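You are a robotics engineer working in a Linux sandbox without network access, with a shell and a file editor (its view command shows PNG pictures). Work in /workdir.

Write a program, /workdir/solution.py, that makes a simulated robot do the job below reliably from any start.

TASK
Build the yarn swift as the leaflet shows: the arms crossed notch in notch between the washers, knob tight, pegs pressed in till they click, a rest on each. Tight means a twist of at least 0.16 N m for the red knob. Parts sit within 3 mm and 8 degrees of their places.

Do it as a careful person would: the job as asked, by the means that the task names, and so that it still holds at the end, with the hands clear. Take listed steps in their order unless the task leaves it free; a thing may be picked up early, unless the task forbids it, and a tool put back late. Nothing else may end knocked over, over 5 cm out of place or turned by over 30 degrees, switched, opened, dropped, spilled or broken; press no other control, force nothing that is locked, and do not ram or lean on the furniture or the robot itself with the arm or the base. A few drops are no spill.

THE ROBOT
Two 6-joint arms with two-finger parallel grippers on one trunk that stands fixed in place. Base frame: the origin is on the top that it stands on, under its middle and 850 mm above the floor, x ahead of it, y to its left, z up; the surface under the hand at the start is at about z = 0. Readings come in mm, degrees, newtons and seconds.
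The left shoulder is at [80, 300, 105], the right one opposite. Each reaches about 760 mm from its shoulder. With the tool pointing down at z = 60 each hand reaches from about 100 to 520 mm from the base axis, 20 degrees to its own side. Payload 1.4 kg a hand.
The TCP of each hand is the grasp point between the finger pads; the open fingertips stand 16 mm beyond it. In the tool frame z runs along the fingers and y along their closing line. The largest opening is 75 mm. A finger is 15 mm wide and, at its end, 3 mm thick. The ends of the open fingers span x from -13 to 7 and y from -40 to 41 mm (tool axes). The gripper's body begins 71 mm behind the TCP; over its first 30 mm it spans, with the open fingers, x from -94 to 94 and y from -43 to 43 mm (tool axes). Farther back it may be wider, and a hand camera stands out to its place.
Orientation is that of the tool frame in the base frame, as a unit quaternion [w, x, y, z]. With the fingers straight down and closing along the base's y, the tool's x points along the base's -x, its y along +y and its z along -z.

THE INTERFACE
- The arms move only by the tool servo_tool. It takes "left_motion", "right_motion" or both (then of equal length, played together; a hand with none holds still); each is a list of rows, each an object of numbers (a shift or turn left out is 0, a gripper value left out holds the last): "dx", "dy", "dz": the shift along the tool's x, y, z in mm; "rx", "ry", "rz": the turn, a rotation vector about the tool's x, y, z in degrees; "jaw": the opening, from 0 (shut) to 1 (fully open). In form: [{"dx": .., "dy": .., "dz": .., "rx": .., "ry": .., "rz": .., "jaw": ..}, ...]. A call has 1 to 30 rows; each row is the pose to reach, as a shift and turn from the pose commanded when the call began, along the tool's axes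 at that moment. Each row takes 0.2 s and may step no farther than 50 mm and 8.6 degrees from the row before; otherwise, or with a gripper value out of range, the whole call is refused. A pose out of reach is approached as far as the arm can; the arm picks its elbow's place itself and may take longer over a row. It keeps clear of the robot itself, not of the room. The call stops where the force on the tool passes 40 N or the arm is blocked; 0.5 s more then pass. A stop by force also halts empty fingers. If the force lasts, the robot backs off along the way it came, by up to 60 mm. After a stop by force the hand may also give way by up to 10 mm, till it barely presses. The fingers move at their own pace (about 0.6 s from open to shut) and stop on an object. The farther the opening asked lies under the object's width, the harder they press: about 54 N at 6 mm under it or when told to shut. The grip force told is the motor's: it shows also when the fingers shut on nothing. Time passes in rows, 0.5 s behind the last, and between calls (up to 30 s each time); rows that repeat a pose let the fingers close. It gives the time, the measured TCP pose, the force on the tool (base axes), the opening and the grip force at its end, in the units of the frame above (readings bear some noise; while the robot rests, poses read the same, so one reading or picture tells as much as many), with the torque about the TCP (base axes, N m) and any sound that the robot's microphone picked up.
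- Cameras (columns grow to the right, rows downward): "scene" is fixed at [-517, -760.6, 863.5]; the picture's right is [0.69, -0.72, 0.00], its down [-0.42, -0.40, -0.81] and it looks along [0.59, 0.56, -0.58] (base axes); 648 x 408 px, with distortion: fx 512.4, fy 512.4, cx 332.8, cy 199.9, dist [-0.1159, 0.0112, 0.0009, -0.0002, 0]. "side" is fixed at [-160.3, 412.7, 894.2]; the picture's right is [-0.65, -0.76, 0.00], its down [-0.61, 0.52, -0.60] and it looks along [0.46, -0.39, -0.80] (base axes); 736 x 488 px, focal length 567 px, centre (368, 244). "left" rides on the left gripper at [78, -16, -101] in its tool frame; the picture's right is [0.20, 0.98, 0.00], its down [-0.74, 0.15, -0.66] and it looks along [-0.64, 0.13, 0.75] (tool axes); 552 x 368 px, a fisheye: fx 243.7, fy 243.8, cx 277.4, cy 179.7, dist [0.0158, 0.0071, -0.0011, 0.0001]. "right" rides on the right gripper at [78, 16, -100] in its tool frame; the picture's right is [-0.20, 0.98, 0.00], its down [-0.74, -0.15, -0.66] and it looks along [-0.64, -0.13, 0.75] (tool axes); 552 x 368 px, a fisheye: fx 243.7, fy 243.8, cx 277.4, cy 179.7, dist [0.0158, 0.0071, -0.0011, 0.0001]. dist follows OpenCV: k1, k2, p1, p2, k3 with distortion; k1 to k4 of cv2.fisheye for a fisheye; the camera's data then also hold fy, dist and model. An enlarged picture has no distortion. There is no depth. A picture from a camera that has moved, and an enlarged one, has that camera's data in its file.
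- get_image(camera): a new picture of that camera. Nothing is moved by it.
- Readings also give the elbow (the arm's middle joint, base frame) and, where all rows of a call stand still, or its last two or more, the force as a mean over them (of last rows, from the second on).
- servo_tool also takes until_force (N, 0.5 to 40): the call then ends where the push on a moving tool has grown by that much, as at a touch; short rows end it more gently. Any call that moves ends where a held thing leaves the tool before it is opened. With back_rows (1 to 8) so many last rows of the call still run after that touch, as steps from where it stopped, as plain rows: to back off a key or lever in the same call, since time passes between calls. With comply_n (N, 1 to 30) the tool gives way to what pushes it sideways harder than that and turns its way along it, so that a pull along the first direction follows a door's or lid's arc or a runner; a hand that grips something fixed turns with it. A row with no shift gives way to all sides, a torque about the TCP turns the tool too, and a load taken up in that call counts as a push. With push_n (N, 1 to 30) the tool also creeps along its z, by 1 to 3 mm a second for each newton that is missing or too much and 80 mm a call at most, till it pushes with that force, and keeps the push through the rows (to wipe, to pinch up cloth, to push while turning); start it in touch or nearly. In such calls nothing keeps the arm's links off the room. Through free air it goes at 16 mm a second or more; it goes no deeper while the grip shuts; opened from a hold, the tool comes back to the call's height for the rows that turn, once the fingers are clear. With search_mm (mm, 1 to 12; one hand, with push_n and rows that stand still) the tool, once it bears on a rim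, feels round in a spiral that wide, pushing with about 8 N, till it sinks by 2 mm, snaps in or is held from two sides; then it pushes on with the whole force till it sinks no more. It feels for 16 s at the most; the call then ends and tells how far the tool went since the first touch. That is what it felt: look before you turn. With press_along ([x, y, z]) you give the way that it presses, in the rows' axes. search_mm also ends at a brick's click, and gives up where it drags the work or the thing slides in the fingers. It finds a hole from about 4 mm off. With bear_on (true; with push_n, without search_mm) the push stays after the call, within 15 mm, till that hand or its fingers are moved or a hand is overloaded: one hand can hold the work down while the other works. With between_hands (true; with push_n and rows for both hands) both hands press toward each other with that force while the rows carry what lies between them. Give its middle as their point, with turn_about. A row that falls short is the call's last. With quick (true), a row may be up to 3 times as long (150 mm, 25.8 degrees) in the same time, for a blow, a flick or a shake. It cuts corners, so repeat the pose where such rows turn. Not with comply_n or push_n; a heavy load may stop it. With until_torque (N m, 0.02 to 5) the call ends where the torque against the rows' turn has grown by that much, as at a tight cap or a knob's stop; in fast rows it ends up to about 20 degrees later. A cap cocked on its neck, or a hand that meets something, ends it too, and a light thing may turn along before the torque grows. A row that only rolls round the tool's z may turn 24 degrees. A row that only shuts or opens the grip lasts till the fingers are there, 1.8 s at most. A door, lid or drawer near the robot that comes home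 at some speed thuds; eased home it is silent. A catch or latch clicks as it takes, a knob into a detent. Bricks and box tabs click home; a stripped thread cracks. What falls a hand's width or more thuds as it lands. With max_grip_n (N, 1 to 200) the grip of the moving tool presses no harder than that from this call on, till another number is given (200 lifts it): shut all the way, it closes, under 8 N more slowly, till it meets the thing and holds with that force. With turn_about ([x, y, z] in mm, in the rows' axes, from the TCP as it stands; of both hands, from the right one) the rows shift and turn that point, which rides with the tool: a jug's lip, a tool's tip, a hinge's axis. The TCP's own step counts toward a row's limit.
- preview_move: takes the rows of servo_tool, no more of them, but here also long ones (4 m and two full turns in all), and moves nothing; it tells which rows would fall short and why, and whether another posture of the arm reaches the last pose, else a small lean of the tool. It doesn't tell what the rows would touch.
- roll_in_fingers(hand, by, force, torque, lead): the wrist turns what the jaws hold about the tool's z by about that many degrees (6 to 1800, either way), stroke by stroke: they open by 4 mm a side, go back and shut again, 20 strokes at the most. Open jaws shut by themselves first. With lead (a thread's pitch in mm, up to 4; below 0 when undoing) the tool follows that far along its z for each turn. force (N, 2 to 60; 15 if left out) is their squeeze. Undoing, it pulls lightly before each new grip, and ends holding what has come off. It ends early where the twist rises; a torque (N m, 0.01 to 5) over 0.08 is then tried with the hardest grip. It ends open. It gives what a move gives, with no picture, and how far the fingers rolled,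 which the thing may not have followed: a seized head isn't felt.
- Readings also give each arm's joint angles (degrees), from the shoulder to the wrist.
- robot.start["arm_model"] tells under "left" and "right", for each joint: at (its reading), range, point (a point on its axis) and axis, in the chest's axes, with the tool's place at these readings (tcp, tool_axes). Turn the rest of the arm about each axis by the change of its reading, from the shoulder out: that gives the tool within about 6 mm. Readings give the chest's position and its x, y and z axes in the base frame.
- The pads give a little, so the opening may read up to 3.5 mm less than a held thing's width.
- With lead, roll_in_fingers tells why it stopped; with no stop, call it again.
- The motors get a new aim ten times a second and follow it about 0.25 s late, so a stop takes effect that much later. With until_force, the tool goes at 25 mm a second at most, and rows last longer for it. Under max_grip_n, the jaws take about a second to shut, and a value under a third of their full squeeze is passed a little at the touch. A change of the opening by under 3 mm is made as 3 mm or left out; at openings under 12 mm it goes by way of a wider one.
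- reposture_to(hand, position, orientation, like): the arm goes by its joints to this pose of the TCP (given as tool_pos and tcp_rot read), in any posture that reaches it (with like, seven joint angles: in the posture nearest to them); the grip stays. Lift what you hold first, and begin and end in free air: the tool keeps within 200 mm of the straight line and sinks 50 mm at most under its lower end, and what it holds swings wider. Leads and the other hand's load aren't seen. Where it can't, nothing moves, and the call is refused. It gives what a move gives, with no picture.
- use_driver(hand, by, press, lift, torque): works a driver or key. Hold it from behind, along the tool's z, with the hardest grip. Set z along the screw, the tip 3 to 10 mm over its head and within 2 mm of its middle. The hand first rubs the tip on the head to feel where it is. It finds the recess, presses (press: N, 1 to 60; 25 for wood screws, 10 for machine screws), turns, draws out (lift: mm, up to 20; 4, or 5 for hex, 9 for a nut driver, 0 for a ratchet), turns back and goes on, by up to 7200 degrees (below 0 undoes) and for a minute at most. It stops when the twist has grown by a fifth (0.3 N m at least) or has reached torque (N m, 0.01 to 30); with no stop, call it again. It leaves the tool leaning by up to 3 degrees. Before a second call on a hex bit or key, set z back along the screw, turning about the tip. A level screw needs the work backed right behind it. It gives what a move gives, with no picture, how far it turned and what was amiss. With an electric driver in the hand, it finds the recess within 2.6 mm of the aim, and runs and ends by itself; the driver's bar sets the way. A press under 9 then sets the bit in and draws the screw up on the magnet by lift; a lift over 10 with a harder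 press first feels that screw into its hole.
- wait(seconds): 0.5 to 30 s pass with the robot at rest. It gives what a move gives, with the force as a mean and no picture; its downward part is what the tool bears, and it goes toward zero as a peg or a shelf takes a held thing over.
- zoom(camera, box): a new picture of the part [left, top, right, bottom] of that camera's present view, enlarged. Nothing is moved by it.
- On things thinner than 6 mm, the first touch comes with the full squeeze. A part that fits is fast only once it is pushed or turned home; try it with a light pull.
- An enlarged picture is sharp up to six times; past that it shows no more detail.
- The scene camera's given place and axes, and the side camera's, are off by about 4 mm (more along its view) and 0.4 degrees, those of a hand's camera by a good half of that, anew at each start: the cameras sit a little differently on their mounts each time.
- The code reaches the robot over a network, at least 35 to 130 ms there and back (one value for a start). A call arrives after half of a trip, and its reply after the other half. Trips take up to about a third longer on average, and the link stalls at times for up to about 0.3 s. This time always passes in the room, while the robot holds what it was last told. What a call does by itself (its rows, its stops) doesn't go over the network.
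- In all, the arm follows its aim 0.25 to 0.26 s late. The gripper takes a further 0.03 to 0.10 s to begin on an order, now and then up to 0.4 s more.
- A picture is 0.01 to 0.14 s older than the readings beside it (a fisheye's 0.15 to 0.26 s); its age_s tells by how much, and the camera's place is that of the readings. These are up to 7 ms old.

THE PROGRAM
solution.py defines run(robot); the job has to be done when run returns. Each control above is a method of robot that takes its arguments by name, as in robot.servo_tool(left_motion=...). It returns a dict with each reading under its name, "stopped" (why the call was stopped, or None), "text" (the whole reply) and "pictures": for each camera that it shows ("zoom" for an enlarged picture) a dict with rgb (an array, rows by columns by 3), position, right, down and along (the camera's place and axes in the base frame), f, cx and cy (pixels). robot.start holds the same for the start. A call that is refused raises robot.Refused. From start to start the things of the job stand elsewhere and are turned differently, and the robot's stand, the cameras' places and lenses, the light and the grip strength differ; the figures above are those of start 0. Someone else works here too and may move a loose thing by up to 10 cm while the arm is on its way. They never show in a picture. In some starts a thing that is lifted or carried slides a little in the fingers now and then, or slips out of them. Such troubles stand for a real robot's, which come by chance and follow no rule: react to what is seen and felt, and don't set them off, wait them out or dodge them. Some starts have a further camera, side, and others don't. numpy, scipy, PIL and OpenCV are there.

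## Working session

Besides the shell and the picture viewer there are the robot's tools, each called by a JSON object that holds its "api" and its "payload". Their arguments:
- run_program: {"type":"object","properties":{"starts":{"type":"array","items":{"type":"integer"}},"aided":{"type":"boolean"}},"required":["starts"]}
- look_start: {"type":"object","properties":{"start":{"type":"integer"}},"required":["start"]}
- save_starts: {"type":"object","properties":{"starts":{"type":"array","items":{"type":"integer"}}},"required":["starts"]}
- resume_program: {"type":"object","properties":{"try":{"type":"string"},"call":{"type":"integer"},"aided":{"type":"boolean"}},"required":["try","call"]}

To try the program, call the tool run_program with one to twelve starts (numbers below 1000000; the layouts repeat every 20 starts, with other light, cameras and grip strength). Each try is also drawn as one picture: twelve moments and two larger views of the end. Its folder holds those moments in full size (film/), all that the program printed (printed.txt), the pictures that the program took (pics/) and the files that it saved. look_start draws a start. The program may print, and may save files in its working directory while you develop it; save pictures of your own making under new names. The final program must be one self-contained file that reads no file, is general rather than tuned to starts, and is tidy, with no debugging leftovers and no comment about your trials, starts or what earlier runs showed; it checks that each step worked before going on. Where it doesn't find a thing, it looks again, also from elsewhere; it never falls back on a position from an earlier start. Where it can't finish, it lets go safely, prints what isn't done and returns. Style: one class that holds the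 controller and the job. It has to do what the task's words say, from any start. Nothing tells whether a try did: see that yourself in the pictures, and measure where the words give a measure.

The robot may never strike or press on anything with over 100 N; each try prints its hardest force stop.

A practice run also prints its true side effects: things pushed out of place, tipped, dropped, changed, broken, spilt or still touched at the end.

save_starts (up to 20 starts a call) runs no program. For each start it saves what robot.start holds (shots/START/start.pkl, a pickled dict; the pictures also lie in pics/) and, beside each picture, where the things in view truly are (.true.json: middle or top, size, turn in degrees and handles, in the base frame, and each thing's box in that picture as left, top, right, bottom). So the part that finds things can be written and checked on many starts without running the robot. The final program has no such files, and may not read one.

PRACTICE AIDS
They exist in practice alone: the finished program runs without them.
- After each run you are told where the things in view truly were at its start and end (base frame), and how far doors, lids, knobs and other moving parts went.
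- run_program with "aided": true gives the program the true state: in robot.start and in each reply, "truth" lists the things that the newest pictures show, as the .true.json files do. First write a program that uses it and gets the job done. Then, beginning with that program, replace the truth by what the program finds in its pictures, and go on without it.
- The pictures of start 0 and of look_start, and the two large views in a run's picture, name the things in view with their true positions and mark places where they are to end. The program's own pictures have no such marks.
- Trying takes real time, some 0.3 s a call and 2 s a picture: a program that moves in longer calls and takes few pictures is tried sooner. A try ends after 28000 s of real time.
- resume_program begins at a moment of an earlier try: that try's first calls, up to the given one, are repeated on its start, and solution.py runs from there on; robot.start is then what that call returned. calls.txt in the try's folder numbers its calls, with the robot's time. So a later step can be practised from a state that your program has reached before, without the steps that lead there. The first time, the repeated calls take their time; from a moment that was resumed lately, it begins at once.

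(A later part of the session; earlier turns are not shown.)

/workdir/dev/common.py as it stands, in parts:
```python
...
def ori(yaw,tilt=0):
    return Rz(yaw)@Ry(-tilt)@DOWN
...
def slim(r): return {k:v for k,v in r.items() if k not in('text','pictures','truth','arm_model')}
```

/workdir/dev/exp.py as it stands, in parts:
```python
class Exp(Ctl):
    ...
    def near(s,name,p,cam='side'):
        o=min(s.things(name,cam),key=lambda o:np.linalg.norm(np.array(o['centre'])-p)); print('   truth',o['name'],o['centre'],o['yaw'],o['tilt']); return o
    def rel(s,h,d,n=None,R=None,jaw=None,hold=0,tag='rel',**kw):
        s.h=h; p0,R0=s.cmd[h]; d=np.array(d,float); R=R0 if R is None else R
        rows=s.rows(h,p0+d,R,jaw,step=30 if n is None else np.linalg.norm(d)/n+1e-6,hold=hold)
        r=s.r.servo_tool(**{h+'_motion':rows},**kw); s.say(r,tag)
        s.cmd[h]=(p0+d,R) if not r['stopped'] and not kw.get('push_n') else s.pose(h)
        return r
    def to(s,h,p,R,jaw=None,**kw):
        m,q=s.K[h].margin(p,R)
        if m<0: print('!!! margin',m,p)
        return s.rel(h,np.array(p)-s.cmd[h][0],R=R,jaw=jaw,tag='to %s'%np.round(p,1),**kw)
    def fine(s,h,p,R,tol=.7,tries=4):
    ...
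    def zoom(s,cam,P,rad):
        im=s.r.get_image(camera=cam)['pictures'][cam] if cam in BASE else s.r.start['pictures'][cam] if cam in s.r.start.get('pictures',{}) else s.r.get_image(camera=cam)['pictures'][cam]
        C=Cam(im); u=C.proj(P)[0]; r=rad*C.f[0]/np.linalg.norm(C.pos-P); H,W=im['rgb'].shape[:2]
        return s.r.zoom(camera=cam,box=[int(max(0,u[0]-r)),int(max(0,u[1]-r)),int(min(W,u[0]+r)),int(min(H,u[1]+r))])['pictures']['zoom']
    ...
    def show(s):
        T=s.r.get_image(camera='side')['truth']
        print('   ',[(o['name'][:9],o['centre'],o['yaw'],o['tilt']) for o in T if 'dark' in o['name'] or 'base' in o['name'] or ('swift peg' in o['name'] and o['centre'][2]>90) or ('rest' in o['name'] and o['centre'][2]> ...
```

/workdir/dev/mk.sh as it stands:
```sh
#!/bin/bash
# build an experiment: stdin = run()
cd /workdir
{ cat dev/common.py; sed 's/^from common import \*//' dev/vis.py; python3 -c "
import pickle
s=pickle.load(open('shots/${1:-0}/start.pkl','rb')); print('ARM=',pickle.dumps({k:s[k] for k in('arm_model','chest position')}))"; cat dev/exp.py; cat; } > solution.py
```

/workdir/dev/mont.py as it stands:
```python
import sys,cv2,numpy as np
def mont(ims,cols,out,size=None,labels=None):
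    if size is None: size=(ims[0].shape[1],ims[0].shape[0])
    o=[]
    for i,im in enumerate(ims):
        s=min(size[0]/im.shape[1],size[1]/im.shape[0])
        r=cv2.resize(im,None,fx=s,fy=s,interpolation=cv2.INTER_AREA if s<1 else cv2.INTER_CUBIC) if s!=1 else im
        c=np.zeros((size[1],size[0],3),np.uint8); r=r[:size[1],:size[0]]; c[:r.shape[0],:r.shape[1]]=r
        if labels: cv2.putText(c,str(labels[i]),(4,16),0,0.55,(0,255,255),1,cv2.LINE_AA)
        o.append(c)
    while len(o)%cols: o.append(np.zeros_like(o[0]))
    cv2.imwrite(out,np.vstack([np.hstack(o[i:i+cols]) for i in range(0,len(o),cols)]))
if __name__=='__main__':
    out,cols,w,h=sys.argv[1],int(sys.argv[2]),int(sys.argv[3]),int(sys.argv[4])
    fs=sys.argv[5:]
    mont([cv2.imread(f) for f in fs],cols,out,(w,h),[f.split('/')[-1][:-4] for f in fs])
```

```bash
cd /workdir; d=$(ls -d runs/*|tail -1); sed -e "s/'left_mean force': \[[^]]*\], //" $d/printed.txt | cut -c1-220 | head -16;  python3 dev/mont.py /tmp/m.png 2 736 490 $(ls $d/pics/*zoom.png)
```

```text
[ 248.67046513 -151.00629494  141.65801417]
goq t 472.2 {'right_mean force': [0.84, 1.13, 5.42]} ('r', [270.9, -140.2, 151.1], [1.0, 1.4, 5.7], [-0.18, 0.16, -0.05], 12.7, 54.1)
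    [('swift bas', [287.0, -22.0, 50.0], -3.0, 0), ('dark swif', [287.0, -22.0, 69.0], -99.0, 3), ('swift peg', [268.0, -135.0, 117.0], -64.0, 3)]
goq t 473.9 {'right_mean force': [1.41, 0.25, 7.14]} ('r', [272.4, -140.6, 149.2], [1.2, 0.2, 8.3], [-0.14, 0.13, -0.03], 12.7, 54.3)
    [('swift bas', [287.0, -22.0, 50.0], -3.0, 0), ('dark swif', [287.0, -22.0, 69.0], -98.0, 4), ('swift peg', [270.0, -135.0, 115.0], -64.0, 3)]
goq t 475.6 {'right_mean force': [1.24, -0.3, 9.37]} ('r', [272.6, -140.2, 147.4], [0.5, -0.3, 9.5], [-0.14, 0.09, 0.03], 12.7, 54.4)
    [('swift bas', [287.0, -22.0, 50.0], -3.0, 0), ('dark swif', [287.0, -22.0, 69.0], -97.0, 4), ('swift peg', [271.0, -135.0, 113.0], -64.0, 3)]
goq t 477.3 {'right_mean force': [0.34, 0.44, 10.82], 'heard': 'snap'} ('r', [274.0, -141.0, 142.5], [0.8, -0.1, 10.2], [-0.16, 0.11, -0.01], 12.7, 53.8)
    [('swift bas', [287.0, -22.0, 50.0], -3.0, 0), ('dark swif', [287.0, -22.0, 69.0], -97.0, 4), ('swift peg', [272.0, -135.0, 109.0], -64.0, 4)]
goq t 479.1 {'right_mean force': [-0.32, -1.99, 15.72]} ('r', [273.7, -140.0, 141.3], [-0.3, -1.6, 16.7], [-0.1, 0.2, 0.08], 12.7, 53.9)
    [('swift bas', [287.0, -22.0, 50.0], -3.0, 0), ('dark swif', [287.0, -22.0, 69.0], -96.0, 4), ('swift peg', [272.0, -135.0, 108.0], -64.0, 4)]
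goq t 480.8 {'right_mean force': [-0.36, -2.94, 17.47]} ('r', [274.0, -139.9, 140.7], [0.3, -2.7, 17.8], [-0.06, 0.14, 0.02], 12.7, 54.2)
    [('swift bas', [287.0, -22.0, 50.0], -3.0, 0), ('dark swif', [287.0, -22.0, 69.0], -96.0, 5), ('swift peg', [273.0, -135.0, 108.0], -64.0, 4)]
goq t 482.5 {'right_mean force': [-0.16, -2.1, 20.43]} ('r', [275.1, -140.3, 138.2], [-1.2, -3.1, 20.7], [-0.1, 0.11, 0.04], 12.7, 53.9)
    [('swift bas', [287.0, -22.0, 50.0], -3.0, 0), ('dark swif', [287.0, -22.0, 69.0], -96.0, 5), ('swift peg', [273.0, -135.0, 107.0], -64.0, 4)]
goq t 484.2 {'right_mean force': [-0.55, -2.92, 23.57]} ('r', [275.0, -141.1, 135.8], [-0.6, -4.0, 23.5], [-0.02, 0.11, 0.08], 12.7, 53.4)
```

View /tmp/m.png

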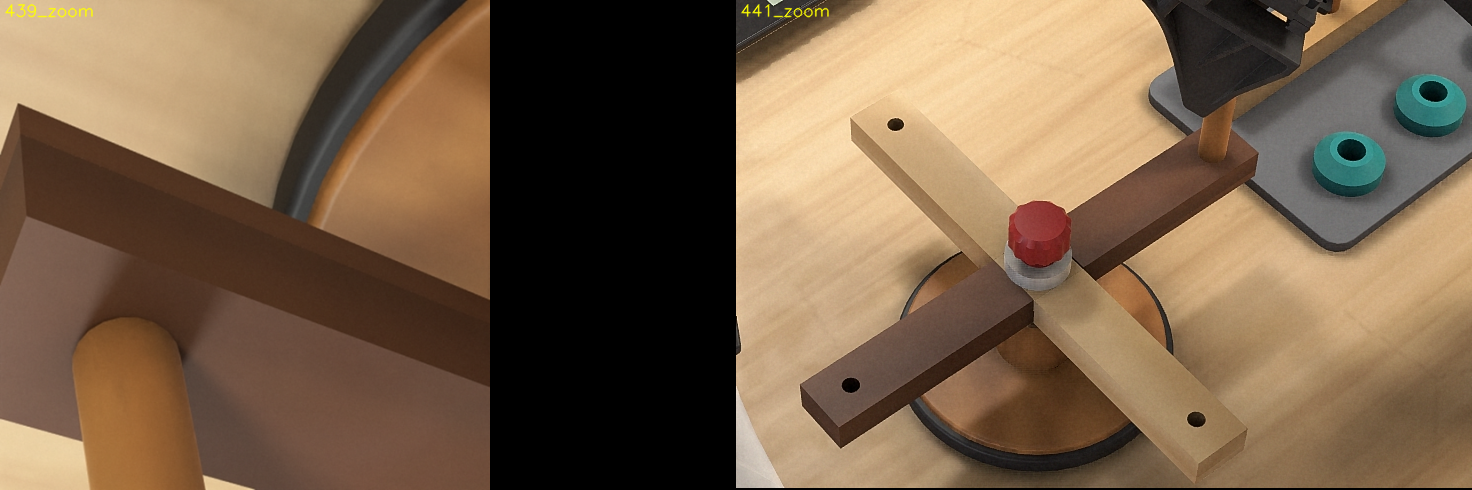

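```bash
cd /workdir; grep -h heard runs/01[0-9]*/printed.txt | cut -c1-250; tail -8 runs/019_start0/calls.txt
dev/mk.sh <<'EOF'
def run(robot):
    c=Exp(robot); h='right'; c.h=h
    robot.wait(seconds=3); c.show()
    c.rel(h,[0,0,50]); c.show(); c.zoom(h,[281,-132,115],60)
    robot.wait(seconds=10); c.show()
    o=c.near('swift peg',[281,-132,116]); print(o)
    a=c.near('dark',[281,-132,116]); print(a)
    # straighten by hand and see whether it stays
    R=ori(38,20); y=np.radians(a['yaw']); H=np.array([a['centre'][0]+112*np.cos(y),a['centre'][1]+112*np.sin(y),77])
    c.fine(h,H+[4.5,-4.5,73],R,tol=1); c.rel(h,[0,0,0],jaw=0); c.show()
    c.rel(h,[0,-15,0],hold=2); c.show(); c.rel(h,[0,15,0],hold=2); c.show();  c.rel(h,[0,0,0],jaw=.5); c.show()
    c.rel(h,[0,0,0],jaw=0); c.rel(h,[0,15,0],hold=2); c.show(); c.rel(h,[0,0,0],jaw=.8); c.show()
EOF
```

```text
goq t 477.3 {'left_mean force': [0.08, -0.21, 0.03], 'right_mean force': [0.34, 0.44, 10.82], 'heard': 'snap'} ('r', [274.0, -141.0, 142.5], [0.8, -0.1, 10.2], [-0.16, 0.11, -0.01], 12.7, 53.8)
379 491.5 s servo_tool
380 491.6 s get_image
381 492.6 s servo_tool
382 492.7 s get_image
383 492.8 s get_image
384 492.9 s zoom
385 493.0 s get_image
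386 493.1 s zoom
```

{"api": "resume_program", "payload": {"try": "runs/019_start0", "call": 381, "aided": true}}

```text
start 0: the program ran to its end; ended at 531 s after 28 calls; force stops 0; side effects: none; picture: runs/020_start0/film.png
truly, at the start (base frame, mm): swift base middle [285.0, -20.0, 50.0], turned 0.0 degrees; dark swift arm middle [320.0, 285.0, 17.0], turned -90.0 degrees; nylon washer middle [251.0, 373.0, 13.0], turned -90.0 degrees; yarn rest middle [265.0, -226.0, 16.0], turned -90.0 degrees; yarn rest middle [265.0, -290.0, 16.0], turned -90.0 degrees; pale swift arm middle [395.0, 285.0, 17.0], turned -90.0 degrees; nylon washer middle [254.0, 288.0, 13.0], turned -18.0 degrees; yarn rest middle [265.0, -354.0, 16.0], turned -90.0 degrees; yarn rest middle [258.0, -409.0, 16.0], turned -15.0 degrees; swift peg middle [345.0, -226.0, 67.0], turned -90.0 degrees; swift peg middle [345.0, -290.0, 67.0], turned -90.0 degrees; swift peg middle [345.0, -354.0, 67.0], turned -90.0 degrees; swift peg middle [345.0, -418.0, 67.0], turned -90.0 degrees; red knob middle [235.0, 195.0, 20.0], turned -90.0 degrees; peg board middle [305.0, -322.0, 14.0], turned -90.0 degrees; arm board middle [305.0, 285.0, 4.0], turned -90.0 degrees
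truly, at the end (base frame, mm): swift base middle [287.0, -22.0, 50.0], turned -3.0 degrees; dark swift arm middle [287.0, -21.0, 68.0], turned -93.0 degrees; nylon washer middle [287.0, -21.0, 81.0], turned -81.0 degrees; yarn rest middle [265.0, -226.0, 16.0], turned -90.0 degrees; yarn rest middle [265.0, -290.0, 16.0], turned -90.0 degrees; pale swift arm middle [287.0, -21.0, 68.0], turned -3.0 degrees; nylon washer middle [287.0, -22.0, 55.0], turned -12.0 degrees; yarn rest middle [265.0, -354.0, 16.0], turned -90.0 degrees; yarn rest middle [258.0, -409.0, 16.0], turned -15.0 degrees; swift peg middle [280.0, -131.0, 116.0], turned -63.0 degrees; swift peg middle [345.0, -290.0, 67.0], turned -90.0 degrees; swift peg middle [345.0, -354.0, 67.0], turned -90.0 degrees; swift peg middle [345.0, -418.0, 67.0], turned -90.0 degrees; red knob middle [287.0, -22.0, 98.0], turned -90.0 degrees; arm board middle [305.0, 285.0, 4.0], turned -90.0 degrees; peg board middle [305.0, -322.0, 14.0], turned -90.0 degrees
287.0, -22.0, 68.0], 'size': [260.0, 30.0, 18.0], 'yaw': -92.0, 'tilt': 0, 'foot_top_z': [59.0, 77.0]}
to [ 287.6 -138.4  170. ] t 509.7 {} ('r', [286.6, -133.3, 171.7], [-3.4, -1.5, -3.8], [0.05, -0.01, -0.01], 37.8, 0.1)
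   fine [2.2 4.3 7.1] [ 1.6 -0.9  0.5]
   fine [ 0.6  0.2 -2. ] [-0.1  0.2  0.2]
   fine [ 0.1  0.2 -1. ] [-0.   0.3 -0.2]
   fine [ 0.8  0.9 -0.3] [-0.2 -0.  -0.1]
rel t 523.0 {'left_mean force': [0.15, -0.13, -0.02], 'right_mean force': [2.68, 3.0, 2.59]} ('r', [288.7, -137.5, 149.6], [2.5, 3.4, 2.8], [-0.07, 0.07, -0.05], 12.7, 53.9)
    [('swift bas', [287.0, -22.0, 50.0], -3.0, 0), ('dark swif', [287.0, -22.0, 68.0], -92.0, 0), ('swift peg', [283.0, -134.0, 115.0], -63.0, 2)]
rel t 524.4 {'left_mean force': [0.07, -0.3, -0.33], 'right_mean force': [2.83, 4.81, 2.0]} ('r', [291.1, -142.5, 150.1], [3.3, 5.7, 2.2], [0.04, 0.04, -0.09], 12.7, 54.0)
    [('swift bas', [287.0, -22.0, 50.0], -3.0, 0), ('dark swif', [287.0, -22.0, 68.0], -90.0, 1), ('swift peg', [285.0, -137.0, 116.0], -63.0, 4)]
rel t 525.7 {'left_mean force': [-0.25, -0.26, 0.11], 'right_mean force': [-0.2, -1.83, 0.25]} ('r', [287.5, -138.8, 150.1], [-0.4, -2.3, 0.4], [0.05, 0.03, 0.1], 12.7, 54.1)
    [('swift bas', [287.0, -22.0, 50.0], -3.0, 0), ('dark swif', [287.0, -22.0, 68.0], -91.0, 1), ('swift peg', [283.0, -136.0, 116.0], -63.0, 3)]
rel t 526.8 {'left_mean force': [-0.1, -0.26, 0.01], 'right_mean force': [-0.89, -2.13, -1.43]} ('r', [287.3, -138.6, 150.1], [-0.7, -2.1, -1.2], [0.03, -0.01, 0.03], 37.8, 0.0)
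    [('swift bas', [287.0, -22.0, 50.0], -3.0, 0), ('dark swif', [287.0, -22.0, 68.0], -91.0, 0), ('swift peg', [283.0, -136.0, 116.0], -63.0, 3)]
rel t 528.0 {'left_mean force': [0.05, 0.04, -0.12], 'right_mean force': [-1.28, -1.61, -0.61]} ('r', [287.2, -138.5, 150.1], [-1.5, -1.3, -1.0], [0.02, 0.01, -0.01], 12.7, 53.3)
rel t 529.1 {'left_mean force': [0.3, -0.12, -0.03], 'right_mean force': [-2.76, -4.91, -0.08]} ('r', [284.0, -133.7, 146.7], [-3.5, -5.1, 0.1], [-0.04, -0.02, 0.06], 12.7, 54.1)
    [('swift bas', [287.0, -22.0, 50.0], -3.0, 0), ('dark swif', [287.0, -21.0, 69.0], -93.0, 2), ('swift peg', [280.0, -133.0, 112.0], -63.0, 2)]
rel t 530.7 {'left_mean force': [0.13, -0.14, 0.08], 'right_mean force': [0.31, -0.15, 0.16]} ('r', [284.2, -134.6, 146.5], [1.0, -0.8, 0.6], [-0.02, 0.0, 0.02], 59.5, 0.0)
    [('swift bas', [287.0, -22.0, 50.0], -3.0, 0), ('dark swif', [287.0, -21.0, 68.0], -93.0, 0), ('swift peg', [280.0, -131.0, 116.0], -63.0, 3)]
```

```bash
cd /workdir; d=$(ls -d runs/*|tail -1); sed -e "s/'left_mean force': \[[^]]*\], //" $d/printed.txt | cut -c1-420 | head -16;  python3 dev/mont.py /tmp/m.png 2 736 490 $(ls $d/pics/*zoom.png)
```

```text
    [('swift bas', [287.0, -22.0, 50.0], -3.0, 0), ('dark swif', [287.0, -22.0, 68.0], -92.0, 0), ('swift peg', [281.0, -132.0, 116.0], -63.0, 3)]
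rel t 497.4 {} ('r', [287.0, -127.7, 201.5], [-2.8, -1.5, -2.7], [0.01, -0.08, -0.01], 37.8, 0.1)
    [('swift bas', [287.0, -22.0, 50.0], -3.0, 0), ('dark swif', [287.0, -22.0, 68.0], -92.0, 0), ('swift peg', [281.0, -132.0, 116.0], -63.0, 3)]
    [('swift bas', [287.0, -22.0, 50.0], -3.0, 0), ('dark swif', [287.0, -22.0, 68.0], -92.0, 0), ('swift peg', [281.0, -132.0, 116.0], -63.0, 3)]
   truth swift peg [281.0, -132.0, 116.0] -63.0 3
{'name': 'swift peg', 'centre': [281.0, -132.0, 116.0], 'size': [14.0, 14.0, 99.0], 'yaw': -63.0, 'tilt': 3, 'foot_top_z': [66.0, 166.0]}
   truth dark swift arm [287.0, -22.0, 68.0] -92.0 0
{'name': 'dark swift arm', 'centre': [287.0, -22.0, 68.0], 'size': [260.0, 30.0, 18.0], 'yaw': -92.0, 'tilt': 0, 'foot_top_z': [59.0, 77.0]}
to [ 287.6 -138.4  170. ] t 509.7 {} ('r', [286.6, -133.3, 171.7], [-3.4, -1.5, -3.8], [0.05, -0.01, -0.01], 37.8, 0.1)
   fine [2.2 4.3 7.1] [ 1.6 -0.9  0.5]
   fine [ 0.6  0.2 -2. ] [-0.1  0.2  0.2]
   fine [ 0.1  0.2 -1. ] [-0.   0.3 -0.2]
   fine [ 0.8  0.9 -0.3] [-0.2 -0.  -0.1]
rel t 523.0 {'right_mean force': [2.68, 3.0, 2.59]} ('r', [288.7, -137.5, 149.6], [2.5, 3.4, 2.8], [-0.07, 0.07, -0.05], 12.7, 53.9)
    [('swift bas', [287.0, -22.0, 50.0], -3.0, 0), ('dark swif', [287.0, -22.0, 68.0], -92.0, 0), ('swift peg', [283.0, -134.0, 115.0], -63.0, 2)]
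rel t 524.4 {'right_mean force': [2.83, 4.81, 2.0]} ('r', [291.1, -142.5, 150.1], [3.3, 5.7, 2.2], [0.04, 0.04, -0.09], 12.7, 54.0)
```

```bash
cd /workdir
dev/mk.sh <<'EOF'
def run(robot):
    c=Exp(robot); L=[]; T={}
    def look(h,tag,zoom=None):
        r=robot.get_image(camera=h); d=dict(h=h,tag=tag,pic=r['pictures'][h],read=slim(c.last),truth=r['truth'])
        if zoom: d['zoom']=robot.zoom(camera=h,box=zoom)['pictures']['zoom']
        L.append(d)
    for h,s in(('left',1),('right',-1)):
        c.to(h,[380,300*s,170],ori(0,12)); c.to(h,[230,300*s,168],ori(0,0),hold=2); look(h,'A',[180,60,380,260])
        c.to(h,[215,140*s,168],ori(-48*s,0),hold=2); look(h,'B')
        if h=='left':
            c.to(h,[268,10,150],ori(-55,20),hold=2); look(h,'S')
            c.to(h,[280,-30,150],ori(-100,25),hold=2); look(h,'S2')
            c.to(h,[260,200,150],ori(-60,20)); c.to(h,[245,275,70],ori(-60,20),hold=2); look(h,'W')
            c.to(h,[355,240,90],ori(-90,25),hold=2); look(h,'D')
            c.to(h,[300,300,160],ori(0,20))
        else:
            c.to(h,[280,-26,145],ori(51,5),hold=2); look(h,'S')
            c.to(h,[215,-107,180],ori(51,20),hold=2); look(h,'S2')
            c.to(h,[320,-290,165],ori(0,20),hold=2); look(h,'P')
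            c.to(h,[240,-290,165],ori(0,20)); c.to(h,[250,-290,80],ori(0,20),hold=2); look(h,'R')
    pickle.dump(dict(L=L,start={k:robot.start[k] for k in('arm_model','chest position','truth')}),open('log.pkl','wb'))
EOF
```

```text
(no output)
```

{"api": "run_program", "payload": {"starts": [0,1,2,3,4,5,6,7,8,9], "aided": true}}

```text
start 0: the program ran to its end; ended at 35 s after 31 calls; force stops 0; side effects: none; picture: runs/021_start0/film.png
truly, at the start (base frame, mm): swift base middle [285.0, -20.0, 50.0], turned 0.0 degrees; dark swift arm middle [320.0, 285.0, 17.0], turned -90.0 degrees; nylon washer middle [251.0, 373.0, 13.0], turned -90.0 degrees; yarn rest middle [265.0, -226.0, 16.0], turned -90.0 degrees; yarn rest middle [265.0, -290.0, 16.0], turned -90.0 degrees; pale swift arm middle [395.0, 285.0, 17.0], turned -90.0 degrees; nylon washer middle [254.0, 288.0, 13.0], turned -18.0 degrees; yarn rest middle [265.0, -354.0, 16.0], turned -90.0 degrees; yarn rest middle [258.0, -409.0, 16.0], turned -15.0 degrees; swift peg middle [345.0, -226.0, 67.0], turned -90.0 degrees; swift peg middle [345.0, -290.0, 67.0], turned -90.0 degrees; swift peg middle [345.0, -354.0, 67.0], turned -90.0 degrees; swift peg middle [345.0, -418.0, 67.0], turned -90.0 degrees; red knob middle [235.0, 195.0, 20.0], turned -90.0 degrees; peg board middle [305.0, -322.0, 14.0], turned -90.0 degrees; arm board middle [305.0, 285.0, 4.0], turned -90.0 degrees
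truly, at the end (base frame, mm): swift base middle [285.0, -20.0, 50.0], turned 0.0 degrees; dark swift arm middle [320.0, 285.0, 17.0], turned -90.0 degrees; nylon washer middle [251.0, 373.0, 13.0], turned -90.0 degrees; yarn rest middle [265.0, -226.0, 16.0], turned -90.0 degrees; yarn rest middle [265.0, -290.0, 16.0], turned -90.0 degrees; pale swift arm middle [395.0, 285.0, 17.0], turned -90.0 degrees; nylon washer middle [254.0, 288.0, 13.0], turned -18.0 degrees; yarn rest middle [265.0, -354.0, 16.0], turned -90.0 degrees; yarn rest middle [258.0, -409.0, 16.0], turned -15.0 degrees; swift peg middle [345.0, -226.0, 67.0], turned -90.0 degrees; swift peg middle [345.0, -290.0, 67.0], turned -90.0 degrees; swift peg middle [345.0, -354.0, 67.0], turned -90.0 degrees; swift peg middle [345.0, -418.0, 67.0], turned -90.0 degrees; red knob middle [235.0, 195.0, 20.0], turned -90.0 degrees; peg board middle [305.0, -322.0, 14.0], turned -90.0 degrees; arm board middle [305.0, 285.0, 4.0], turned -90.0 degrees
truly, parts that move: label printer power switch turns from -7 (shut) to 7 (open) degrees: -7 at the start, -7 to -7 on the way, -7 at the end
, 0.1)
to [215 140 168] t 5.7 {'left_mean force': [-2.5, 2.57, -2.69], 'right_mean force': [0.1, 0.06, -0.16]} ('l', [211.6, 144.1, 166.5], [-2.1, 4.0, -3.1], [0.03, 0.06, 0.06], 75.0, 0.1)
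to [268  10 150] t 7.9 {'left_mean force': [-1.91, 4.67, -2.93], 'right_mean force': [0.22, 0.1, 0.03]} ('l', [265.1, 18.5, 148.5], [-2.3, 4.8, -2.9], [0.03, 0.1, -0.02], 75.0, 0.1)
to [280 -30 150] t 10.3 {'left_mean force': [-4.37, 4.38, -3.26], 'right_mean force': [-0.04, 0.07, -0.12]} ('l', [279.2, -29.7, 150.1], [-4.9, 4.7, -3.7], [0.01, -0.08, 0.04], 75.0, 0.0)
to [260 200 150] t 12.6 {} ('l', [268.0, 193.2, 152.5], [3.0, -0.8, 1.9], [-0.13, -0.06, 0.0], 75.0, 0.0)
to [245 275  70] t 14.4 {'left_mean force': [2.36, -0.46, 1.38], 'right_mean force': [0.12, 0.12, 0.25]} ('l', [245.2, 274.0, 70.3], [2.9, -1.4, 3.3], [0.06, 0.07, 0.07], 75.0, 0.2)
to [355 240  90] t 16.3 {'left_mean force': [-3.43, 0.76, -1.92], 'right_mean force': [0.02, 0.03, -0.03]} ('l', [353.1, 242.1, 85.3], [-5.5, 0.1, -2.7], [0.07, -0.04, 0.04], 75.0, 0.1)
to [300 300 160] t 19.4 {} ('l', [301.4, 297.0, 153.3], [-0.7, -1.0, -2.6], [-0.04, -0.1, -0.05], 75.0, 0.0)
to [ 380 -300  170] t 20.4 {} ('r', [379.4, -296.0, 174.0], [4.0, 0.1, 4.4], [0.06, -0.03, -0.06], 75.0, 0.0)
to [ 230 -300  168] t 22.6 {'left_mean force': [-0.33, -0.57, -3.03], 'right_mean force': [3.36, 0.75, 2.37]} ('r', [235.4, -297.2, 168.7], [4.1, 1.0, 2.4], [0.04, -0.03, -0.07], 75.0, 0.0)
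to [ 215 -140  168] t 25.1 {'left_mean force': [0.06, -0.7, -2.87], 'right_mean force': [-2.78, -2.7, -3.01]} ('r', [210.6, -142.4, 167.6], [-3.4, -3.0, -3.4], [0.02, 0.05, -0.02], 75.0, 0.1)
to [280 -26 145] t 27.2 {'left_mean force': [-0.18, -0.34, -2.98], 'right_mean force': [-3.34, -5.0, -3.29]} ('r', [275.4, -29.9, 148.0], [-2.8, -5.5, -2.7], [0.0, 0.07, 0.04], 75.0, 0.1)
to [ 215 -107  180] t 29.2 {'left_mean force': [-0.3, -0.82, -2.83], 'right_mean force': [2.25, 1.07, 3.26]} ('r', [215.2, -107.4, 180.3], [2.8, 0.9, 2.6], [-0.03, 0.05, 0.02], 75.0, 0.1)
to [ 320 -290  165] t 31.9 {'left_mean force': [-0.25, -0.58, -2.76], 'right_mean force': [-3.65, 0.06, -3.45]} ('r', [314.6, -288.9, 161.5], [-2.5, 0.9, -2.2], [-0.02, 0.06, 0.05], 75.0, 0.2)
to [ 240 -290  165] t 33.2 {} ('r', [248.3, -290.1, 169.7], [1.1, -2.0, 2.7], [0.03, -0.09, 0.05], 75.0, 0.1)
to [ 250 -290   80] t 34.8 {'left_mean force': [0.3, -0.49, -2.49], 'right_mean force': [0.97, -0.01, 1.85]} ('r', [250.2, -289.4, 82.1], [-0.3, 0.1, 2.4], [0.0, 0.05, 0.02], 75.0, 0.0)

start 1: the program ran to its end; ended at 33 s after 31 calls; force stops 0; side effects: none; picture: runs/021_start1/film.png
truly, at the start (base frame, mm): swift base middle [285.0, -20.0, 50.0], turned 0.0 degrees; dark swift arm middle [320.0, 285.0, 17.0], turned -90.0 degrees; nylon washer middle [235.0, 375.0, 13.0], turned -90.0 degrees; yarn rest middle [265.0, -226.0, 16.0], turned -90.0 degrees; yarn rest middle [265.0, -290.0, 16.0], turned -90.0 degrees; pale swift arm middle [395.0, 285.0, 17.0], turned -90.0 degrees; nylon washer middle [223.0, 273.0, 13.0], turned -109.0 degrees; yarn rest middle [265.0, -354.0, 16.0], turned -90.0 degrees; yarn rest middle [265.0, -418.0, 16.0], turned -90.0 degrees;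 swift peg middle [345.0, -226.0, 67.0], turned -90.0 degrees; swift peg middle [345.0, -290.0, 67.0], turned -90.0 degrees; swift peg middle [345.0, -354.0, 67.0], turned -90.0 degrees; swift peg middle [345.0, -418.0, 67.0], turned -90.0 degrees; red knob middle [235.0, 195.0, 20.0], turned -90.0 degrees; peg board middle [305.0, -322.0, 14.0], turned -90.0 degrees; arm board middle [305.0, 285.0, 4.0], turned -90.0 degrees
truly, at the end (base frame, mm): swift base middle [285.0, -20.0, 50.0], turned 0.0 degrees; dark swift arm middle [320.0, 285.0, 17.0], turned -90.0 degrees; nylon washer middle [235.0, 375.0, 13.0], turned -90.0 degrees; yarn rest middle [265.0, -226.0, 16.0], turned -90.0 degrees; yarn rest middle [293.0, -302.0, 16.0], turned -85.0 degrees; pale swift arm middle [395.0, 285.0, 17.0], turned -90.0 degrees; nylon washer middle [223.0, 273.0, 13.0], turned -109.0 degrees; yarn rest middle [265.0, -354.0, 16.0], turned -90.0 degrees; yarn rest middle [265.0, -418.0, 16.0], turned -90.0 degrees; swift peg middle [345.0, -226.0, 67.0], turned -90.0 degrees; swift peg middle [345.0, -290.0, 67.0], turned -90.0 degrees; swift peg middle [345.0, -354.0, 67.0], turned -90.0 degrees; swift peg middle [345.0, -418.0, 67.0], turned -90.0 degrees; red knob middle [235.0, 195.0, 20.0], turned -90.0 degrees; peg board middle [305.0, -322.0, 14.0], turned -90.0 degrees; arm board middle [305.0, 285.0, 4.0], turned -90.0 degrees
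truly, parts that move: label printer power switch turns from -7 (shut) to 7 (open) degrees: -7 at the start, -7 to -7 on the way, -7 at the end
 0.0)
to [215 140 168] t 5.4 {'left_mean force': [-2.64, 3.35, -3.44], 'right_mean force': [-0.27, 0.27, 0.05]} ('l', [209.4, 143.4, 165.7], [-2.2, 3.3, -4.1], [0.02, 0.03, 0.05], 74.9, 0.0)
to [268  10 150] t 7.4 {'left_mean force': [-2.36, 4.54, -3.23], 'right_mean force': [-0.2, 0.15, -0.17]} ('l', [264.0, 20.1, 147.6], [-2.9, 5.2, -3.2], [0.07, 0.03, 0.0], 74.9, 0.1)
to [280 -30 150] t 9.7 {'left_mean force': [-4.7, 4.34, -3.51], 'right_mean force': [0.03, -0.2, 0.01]} ('l', [278.0, -28.6, 151.5], [-5.1, 4.7, -2.9], [0.0, -0.05, 0.03], 74.9, 0.1)
to [260 200 150] t 11.9 {} ('l', [265.6, 192.0, 151.4], [2.3, -0.9, 2.5], [-0.09, -0.01, -0.03], 74.9, 0.1)
to [245 275  70] t 13.7 {'left_mean force': [2.41, -1.06, 1.98], 'right_mean force': [-0.19, -0.21, 0.02]} ('l', [246.6, 277.1, 69.6], [3.7, -1.2, 1.6], [0.04, 0.08, 0.07], 74.9, 0.0)
to [355 240  90] t 15.5 {'left_mean force': [-3.65, 0.92, -2.0], 'right_mean force': [-0.23, 0.22, -0.11]} ('l', [351.5, 244.1, 88.1], [-5.2, 1.1, -2.3], [0.06, 0.0, 0.05], 74.9, 0.0)
to [300 300 160] t 18.5 {} ('l', [302.2, 296.0, 151.0], [0.1, 0.1, -3.4], [0.03, -0.07, -0.05], 74.9, 0.1)
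to [ 380 -300  170] t 19.5 {} ('r', [378.3, -295.2, 173.0], [1.9, 1.0, 4.4], [0.07, 0.02, -0.01], 74.9, 0.1)
to [ 230 -300  168] t 21.6 {'left_mean force': [-0.15, -0.54, -2.62], 'right_mean force': [2.81, -0.06, 2.1]} ('r', [235.4, -296.5, 168.2], [2.7, -0.9, 3.1], [0.04, -0.05, -0.03], 74.9, 0.1)
to [ 215 -140  168] t 23.9 {'left_mean force': [0.49, -0.48, -2.8], 'right_mean force': [-2.27, -2.38, -3.03]} ('r', [209.3, -144.9, 167.4], [-2.1, -3.3, -2.6], [-0.01, 0.06, -0.04], 74.9, 0.0)
to [280 -26 145] t 26.0 {'left_mean force': [0.0, -0.31, -2.54], 'right_mean force': [-2.85, -4.66, -2.4]} ('r', [278.3, -32.6, 147.0], [-3.4, -5.3, -4.1], [0.02, 0.03, 0.05], 74.9, 0.1)
to [ 215 -107  180] t 27.8 {'left_mean force': [0.27, -0.35, -2.81], 'right_mean force': [2.26, 0.88, 2.59]} ('r', [216.8, -107.6, 183.8], [2.5, 1.1, 3.5], [-0.04, 0.08, 0.03], 74.9, 0.1)
to [ 320 -290  165] t 30.4 {'left_mean force': [0.29, -0.37, -2.55], 'right_mean force': [-3.55, 0.3, -3.42]} ('r', [311.6, -288.9, 163.0], [-3.8, 1.4, -3.1], [-0.03, 0.08, 0.07], 74.9, 0.1)
to [ 240 -290  165] t 31.6 {} ('r', [249.2, -290.4, 167.2], [0.9, -0.7, 2.4], [0.04, -0.15, 0.09], 74.9, 0.0)
to [ 250 -290   80] t 33.2 {'left_mean force': [0.53, -0.59, -2.19], 'right_mean force': [-0.01, -1.33, 1.83]} ('r', [249.5, -289.8, 84.0], [-0.7, -1.5, 2.0], [0.04, 0.09, 0.04], 74.9, 0.1)

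start 2: the program ran to its end; ended at 34 s after 31 calls; force stops 0; side effects: none; picture: runs/021_start2/film.png
truly, at the start (base frame, mm): swift base middle [285.0, -20.0, 50.0], turned 0.0 degrees; dark swift arm middle [305.0, 289.0, 17.0], turned -90.0 degrees; nylon washer middle [235.0, 375.0, 13.0], turned -90.0 degrees; yarn rest middle [265.0, -226.0, 16.0], turned -90.0 degrees; yarn rest middle [265.0, -290.0, 16.0], turned -90.0 degrees; pale swift arm middle [395.0, 285.0, 17.0], turned -90.0 degrees; nylon washer middle [247.0, 277.0, 13.0], turned 148.0 degrees; yarn rest middle [265.0, -354.0, 16.0], turned -90.0 degrees; yarn rest middle [275.0, -418.0, 16.0], turned -94.0 degrees; swift peg middle [345.0, -226.0, 67.0], turned -90.0 degrees; swift peg middle [345.0, -290.0, 67.0], turned -90.0 degrees; swift peg middle [345.0, -354.0, 67.0], turned -90.0 degrees; swift peg middle [345.0, -418.0, 67.0], turned -90.0 degrees; red knob middle [235.0, 195.0, 20.0], turned -90.0 degrees; peg board middle [305.0, -322.0, 14.0], turned -90.0 degrees; arm board middle [305.0, 285.0, 4.0], turned -90.0 degrees
truly, at the end (base frame, mm): swift base middle [285.0, -20.0, 50.0], turned 0.0 degrees; dark swift arm middle [305.0, 289.0, 17.0], turned -90.0 degrees; nylon washer middle [235.0, 375.0, 13.0], turned -90.0 degrees; yarn rest middle [265.0, -226.0, 16.0], turned -90.0 degrees; yarn rest middle [265.0, -290.0, 16.0], turned -90.0 degrees; pale swift arm middle [395.0, 285.0, 17.0], turned -90.0 degrees; nylon washer middle [247.0, 277.0, 13.0], turned 148.0 degrees; yarn rest middle [265.0, -354.0, 16.0], turned -90.0 degrees; yarn rest middle [275.0, -418.0, 16.0], turned -94.0 degrees; swift peg middle [345.0, -226.0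, 67.0], turned -90.0 degrees; swift peg middle [345.0, -290.0, 67.0], turned -90.0 degrees; swift peg middle [345.0, -354.0, 67.0], turned -90.0 degrees; swift peg middle [345.0, -418.0, 67.0], turned -90.0 degrees; red knob middle [235.0, 195.0, 20.0], turned -90.0 degrees; peg board middle [305.0, -322.0, 14.0], turned -90.0 degrees; arm board middle [305.0, 285.0, 4.0], turned -90.0 degrees
truly, parts that move: label printer power switch turns from -7 (shut) to 7 (open) degrees: -7 at the start, -7 to -7 on the way, -7 at the end
)
to [215 140 168] t 5.5 {'left_mean force': [-2.66, 2.68, -2.71], 'right_mean force': [0.41, -0.02, -0.02]} ('l', [208.0, 143.2, 166.1], [-2.8, 3.4, -3.2], [-0.01, 0.06, 0.04], 74.9, 0.2)
to [268  10 150] t 7.6 {'left_mean force': [-2.87, 4.37, -2.76], 'right_mean force': [0.14, 0.33, 0.13]} ('l', [265.3, 16.8, 147.2], [-3.2, 4.4, -3.4], [0.02, 0.09, 0.04], 74.9, 0.1)
to [280 -30 150] t 9.9 {'left_mean force': [-4.98, 4.55, -3.46], 'right_mean force': [-0.27, 0.37, 0.46]} ('l', [278.4, -27.9, 150.8], [-5.3, 4.6, -2.8], [-0.04, -0.1, 0.03], 74.9, 0.0)
to [260 200 150] t 12.2 {} ('l', [265.5, 192.9, 153.0], [2.8, -1.6, 2.2], [-0.11, -0.1, -0.01], 74.9, 0.1)
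to [245 275  70] t 13.9 {'left_mean force': [2.95, -1.11, 2.12], 'right_mean force': [0.25, 0.11, -0.38]} ('l', [243.5, 277.1, 71.9], [3.4, -0.6, 2.0], [0.08, 0.1, 0.06], 74.9, 0.0)
to [355 240  90] t 15.8 {'left_mean force': [-3.78, 0.4, -2.09], 'right_mean force': [-0.33, 0.26, -0.06]} ('l', [354.4, 245.9, 90.4], [-4.5, 0.8, -3.6], [0.06, -0.05, -0.01], 74.9, 0.1)
to [300 300 160] t 18.9 {} ('l', [301.7, 296.4, 150.6], [-0.4, -0.7, -3.2], [-0.04, -0.08, 0.03], 74.9, 0.1)
to [ 380 -300  170] t 20.1 {} ('r', [378.9, -296.2, 171.7], [2.8, -0.3, 2.4], [0.05, 0.05, -0.02], 74.9, 0.0)
to [ 230 -300  168] t 22.3 {'left_mean force': [0.54, -0.27, -2.93], 'right_mean force': [3.06, 0.8, 2.52]} ('r', [239.3, -299.3, 168.3], [3.7, 1.7, 2.6], [0.03, -0.01, -0.05], 74.9, 0.1)
to [ 215 -140  168] t 24.7 {'left_mean force': [0.29, -0.36, -2.97], 'right_mean force': [-2.49, -3.11, -2.97]} ('r', [209.6, -144.3, 166.5], [-2.5, -3.1, -2.4], [-0.02, 0.02, -0.03], 74.9, 0.0)
to [280 -26 145] t 26.7 {'left_mean force': [0.61, 0.07, -2.93], 'right_mean force': [-3.06, -5.34, -3.39]} ('r', [276.1, -29.9, 147.3], [-2.9, -5.8, -3.2], [0.0, 0.03, 0.03], 74.9, 0.0)
to [ 215 -107  180] t 28.6 {'left_mean force': [0.67, -0.31, -2.78], 'right_mean force': [2.09, 0.99, 2.88]} ('r', [215.5, -107.6, 183.1], [2.8, 0.9, 3.3], [-0.04, 0.03, 0.03], 74.9, 0.1)
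to [ 320 -290  165] t 31.3 {'left_mean force': [-0.69, -0.49, -3.32], 'right_mean force': [-3.35, 0.22, -3.29]} ('r', [311.8, -287.5, 159.4], [-2.8, 0.9, -2.5], [-0.01, 0.08, 0.04], 74.9, 0.0)
to [ 240 -290  165] t 32.6 {} ('r', [250.8, -290.0, 170.3], [1.0, -0.7, 2.4], [0.06, -0.15, 0.06], 74.9, 0.0)
to [ 250 -290   80] t 34.2 {'left_mean force': [-0.33, -0.83, -3.01], 'right_mean force': [1.25, 0.12, 1.74]} ('r', [249.9, -290.8, 84.0], [1.5, 0.6, 3.1], [0.05, 0.08, 0.0], 74.9, 0.1)

start 3: the program ran to its end; ended at 33 s after 31 calls; force stops 0; side effects: none; picture: runs/021_start3/film.png
truly, at the start (base frame, mm): swift base middle [280.0, -25.0, 50.0], turned -2.0 degrees; dark swift arm middle [320.0, 285.0, 17.0], turned -90.0 degrees; nylon washer middle [235.0, 360.0, 13.0], turned 119.0 degrees; yarn rest middle [268.0, -224.0, 16.0], turned -93.0 degrees; yarn rest middle [264.0, -288.0, 16.0], turned -93.0 degrees; pale swift arm middle [395.0, 285.0, 17.0], turned -90.0 degrees; nylon washer middle [235.0, 285.0, 13.0], turned -90.0 degrees; yarn rest middle [261.0, -352.0, 16.0], turned -93.0 degrees; yarn rest middle [257.0, -416.0, 16.0], turned -93.0 degrees; swift peg middle [348.0, -229.0, 67.0], turned -93.0 degrees; swift peg middle [344.0, -293.0, 67.0], turned -93.0 degrees; swift peg middle [340.0, -357.0, 67.0], turned -93.0 degrees; swift peg middle [337.0, -421.0, 67.0], turned -93.0 degrees; red knob middle [235.0, 195.0, 20.0], turned -90.0 degrees; peg board middle [302.0, -323.0, 14.0], turned -93.0 degrees; arm board middle [305.0, 285.0, 4.0], turned -90.0 degrees
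truly, at the end (base frame, mm): swift base middle [280.0, -25.0, 50.0], turned -2.0 degrees; dark swift arm middle [320.0, 285.0, 17.0], turned -90.0 degrees; nylon washer middle [235.0, 360.0, 13.0], turned 119.0 degrees; yarn rest middle [268.0, -224.0, 16.0], turned -93.0 degrees; yarn rest middle [264.0, -288.0, 16.0], turned -93.0 degrees; pale swift arm middle [395.0, 285.0, 17.0], turned -90.0 degrees; nylon washer middle [235.0, 285.0, 13.0], turned -90.0 degrees; yarn rest middle [261.0, -352.0, 16.0], turned -93.0 degrees; yarn rest middle [257.0, -416.0, 16.0], turned -93.0 degrees; swift peg middle [348.0, -229.0, 67.0], turned -93.0 degrees; swift peg middle [344.0, -293.0, 67.0], turned -93.0 degrees; swift peg middle [340.0, -357.0, 67.0], turned -93.0 degrees; swift peg middle [337.0, -421.0, 67.0], turned -93.0 degrees; red knob middle [235.0, 195.0, 20.0], turned -90.0 degrees; peg board middle [302.0, -323.0, 14.0], turned -93.0 degrees; arm board middle [305.0, 285.0, 4.0], turned -90.0 degrees
truly, parts that move: label printer power switch turns from -7 (shut) to 7 (open) degrees: -7 at the start, -7 to -7 on the way, -7 at the end
140 168] t 5.4 {'left_mean force': [-2.35, 2.75, -3.19], 'right_mean force': [-0.03, -0.13, 0.12]} ('l', [211.2, 143.0, 166.0], [-2.3, 3.7, -3.7], [0.02, 0.08, 0.0], 74.9, 0.0)
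to [268  10 150] t 7.5 {'left_mean force': [-2.47, 4.38, -3.07], 'right_mean force': [0.25, -0.03, 0.32]} ('l', [265.4, 17.7, 148.4], [-2.3, 5.3, -2.7], [0.04, 0.02, -0.02], 74.9, 0.1)
to [280 -30 150] t 9.7 {'left_mean force': [-4.82, 4.34, -3.64], 'right_mean force': [-0.19, -0.06, 0.15]} ('l', [277.8, -29.1, 150.5], [-5.7, 4.4, -3.3], [-0.05, -0.12, 0.04], 74.9, 0.0)
to [260 200 150] t 11.9 {} ('l', [266.0, 193.6, 152.4], [2.7, -2.2, 3.0], [-0.11, -0.01, -0.02], 74.9, 0.0)
to [245 275  70] t 13.7 {'left_mean force': [2.66, -1.43, 1.82], 'right_mean force': [-0.26, 0.19, -0.09]} ('l', [244.4, 275.2, 71.3], [2.4, -1.6, 1.6], [0.05, 0.11, 0.03], 74.9, 0.1)
to [355 240  90] t 15.5 {'left_mean force': [-4.04, 0.67, -2.2], 'right_mean force': [-0.09, -0.36, -0.02]} ('l', [353.9, 244.7, 87.8], [-5.2, 1.0, -3.1], [0.08, -0.06, 0.09], 74.9, 0.1)
to [300 300 160] t 18.5 {} ('l', [301.5, 296.0, 152.2], [0.0, -0.9, -2.6], [-0.02, -0.06, -0.08], 74.9, 0.0)
to [ 380 -300  170] t 19.5 {} ('r', [379.1, -296.0, 174.0], [2.8, 0.4, 3.9], [0.07, -0.03, -0.01], 74.9, 0.1)
to [ 230 -300  168] t 21.6 {'left_mean force': [-0.37, -0.78, -3.38], 'right_mean force': [2.62, 0.36, 2.47]} ('r', [236.1, -297.9, 169.4], [2.8, 1.1, 2.7], [0.04, -0.05, 0.0], 74.9, 0.1)
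to [ 215 -140  168] t 23.9 {'left_mean force': [-0.75, -0.53, -3.23], 'right_mean force': [-2.4, -2.67, -2.98]} ('r', [210.5, -143.4, 167.0], [-2.6, -2.4, -3.9], [0.02, 0.06, -0.01], 74.9, 0.0)
to [280 -26 145] t 25.9 {'left_mean force': [-0.6, -0.76, -3.05], 'right_mean force': [-2.74, -4.25, -2.73]} ('r', [277.1, -30.7, 145.4], [-2.9, -5.1, -2.0], [0.01, 0.09, 0.07], 74.9, 0.2)
to [ 215 -107  180] t 27.8 {'left_mean force': [-0.06, -0.75, -3.05], 'right_mean force': [1.87, 0.99, 2.6]} ('r', [215.1, -107.2, 180.9], [2.3, 1.1, 2.4], [-0.01, 0.04, 0.06], 74.9, 0.0)
to [ 320 -290  165] t 30.4 {'left_mean force': [-0.7, -0.53, -2.62], 'right_mean force': [-3.69, -0.29, -3.38]} ('r', [312.7, -288.0, 160.5], [-4.4, 0.3, -2.9], [-0.03, 0.1, 0.07], 74.9, 0.0)
to [ 240 -290  165] t 31.6 {} ('r', [248.7, -289.4, 168.6], [0.3, -0.8, 2.6], [0.02, -0.12, 0.08], 74.9, 0.0)
to [ 250 -290   80] t 33.2 {'left_mean force': [-0.27, -0.44, -2.84], 'right_mean force': [0.63, -0.01, 1.71]} ('r', [250.6, -289.1, 83.7], [-0.3, -0.2, 3.1], [-0.02, 0.08, 0.04], 74.9, 0.1)

start 4: the program ran to its end; ended at 34 s after 31 calls; force stops 0; side effects: none; picture: runs/021_start4/film.png
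truly, at the start (base frame, mm): swift base middle [274.0, -35.0, 50.0], turned 8.0 degrees; dark swift arm middle [320.0, 285.0, 17.0], turned -90.0 degrees; nylon washer middle [235.0, 375.0, 13.0], turned -90.0 degrees; yarn rest middle [247.0, -214.0, 16.0], turned 102.0 degrees; yarn rest middle [247.0, -292.0, 16.0], turned -21.0 degrees; pale swift arm middle [395.0, 285.0, 17.0], turned -90.0 degrees; nylon washer middle [235.0, 285.0, 13.0], turned -90.0 degrees; yarn rest middle [265.0, -354.0, 16.0], turned -90.0 degrees; yarn rest middle [265.0, -418.0, 16.0], turned -90.0 degrees; swift peg middle [345.0, -226.0, 67.0], turned -90.0 degrees; swift peg middle [345.0, -290.0, 67.0], turned -90.0 degrees; swift peg middle [345.0, -354.0, 67.0], turned -90.0 degrees; swift peg middle [345.0, -418.0, 67.0], turned -90.0 degrees; red knob middle [218.0, 197.0, 20.0], turned -171.0 degrees; peg board middle [305.0, -322.0, 14.0], turned -90.0 degrees; arm board middle [305.0, 285.0, 4.0], turned -90.0 degrees
truly, at the end (base frame, mm): swift base middle [274.0, -35.0, 50.0], turned 8.0 degrees; dark swift arm middle [320.0, 285.0, 17.0], turned -90.0 degrees; nylon washer middle [235.0, 375.0, 13.0], turned -90.0 degrees; yarn rest middle [247.0, -214.0, 16.0], turned 102.0 degrees; yarn rest middle [247.0, -292.0, 16.0], turned -21.0 degrees; pale swift arm middle [395.0, 285.0, 17.0], turned -90.0 degrees; nylon washer middle [235.0, 285.0, 13.0], turned -90.0 degrees; yarn rest middle [265.0, -354.0, 16.0], turned -90.0 degrees; yarn rest middle [265.0, -418.0, 16.0], turned -90.0 degrees; swift peg middle [345.0, -226.0, 67.0], turned -90.0 degrees; swift peg middle [345.0, -290.0, 67.0], turned -90.0 degrees; swift peg middle [345.0, -354.0, 67.0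], turned -90.0 degrees; swift peg middle [345.0, -418.0, 67.0], turned -90.0 degrees; red knob middle [218.0, 197.0, 20.0], turned -171.0 degrees; peg board middle [305.0, -322.0, 14.0], turned -90.0 degrees; arm board middle [305.0, 285.0, 4.0], turned -90.0 degrees
truly, parts that move: label printer power switch turns from -7 (shut) to 7 (open) degrees: -7 at the start, -7 to -7 on the way, -7 at the end
0.0)
to [215 140 168] t 5.5 {'left_mean force': [-2.48, 2.77, -2.99], 'right_mean force': [0.22, 0.16, -0.14]} ('l', [214.1, 142.9, 168.6], [-2.9, 3.6, -3.3], [-0.05, 0.04, 0.07], 75.0, 0.1)
to [268  10 150] t 7.6 {'left_mean force': [-2.55, 4.49, -2.92], 'right_mean force': [0.01, -0.04, -0.04]} ('l', [264.6, 18.5, 149.9], [-3.8, 4.8, -4.2], [0.04, 0.02, -0.05], 75.0, 0.0)
to [280 -30 150] t 9.9 {'left_mean force': [-4.74, 4.45, -3.48], 'right_mean force': [0.01, 0.27, -0.08]} ('l', [277.2, -28.1, 150.4], [-5.1, 4.4, -3.3], [0.01, -0.03, 0.02], 75.0, 0.0)
to [260 200 150] t 12.2 {} ('l', [265.7, 193.1, 151.0], [1.5, -0.1, 2.9], [-0.12, -0.01, -0.03], 75.0, 0.1)
to [245 275  70] t 14.0 {'left_mean force': [2.96, -1.13, 1.66], 'right_mean force': [-0.03, -0.25, 0.04]} ('l', [244.0, 275.4, 70.7], [2.8, -0.9, 1.6], [0.03, 0.07, 0.11], 75.0, 0.0)
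to [355 240  90] t 15.9 {'left_mean force': [-3.86, 0.78, -1.98], 'right_mean force': [0.23, -0.2, 0.1]} ('l', [354.9, 244.2, 87.4], [-6.0, 0.8, -2.0], [0.07, -0.05, 0.07], 75.0, 0.0)
to [300 300 160] t 18.9 {} ('l', [301.2, 294.9, 152.1], [0.1, -0.8, -2.5], [-0.06, -0.08, -0.04], 75.0, 0.0)
to [ 380 -300  170] t 19.9 {} ('r', [380.9, -296.1, 174.6], [3.1, 1.0, 5.0], [0.0, 0.03, -0.02], 75.0, 0.0)
to [ 230 -300  168] t 22.1 {'left_mean force': [0.3, -0.72, -3.1], 'right_mean force': [3.05, 0.23, 2.56]} ('r', [235.6, -296.3, 166.5], [2.6, -0.5, 2.5], [0.06, -0.07, 0.0], 75.0, 0.0)
to [ 215 -140  168] t 24.5 {'left_mean force': [0.48, -1.11, -2.79], 'right_mean force': [-2.8, -2.87, -2.74]} ('r', [209.7, -145.0, 164.3], [-3.0, -3.8, -3.0], [-0.02, 0.04, -0.03], 75.0, 0.1)
to [280 -26 145] t 26.6 {'left_mean force': [-0.06, -0.51, -2.72], 'right_mean force': [-2.59, -4.36, -2.6]} ('r', [275.7, -31.6, 144.2], [-2.6, -4.5, -2.6], [0.02, 0.12, 0.03], 75.0, 0.1)
to [ 215 -107  180] t 28.5 {'left_mean force': [0.21, -0.88, -3.08], 'right_mean force': [2.32, 0.55, 2.85]} ('r', [212.9, -106.6, 180.6], [1.6, 1.0, 3.4], [-0.01, 0.1, 0.05], 75.0, 0.0)
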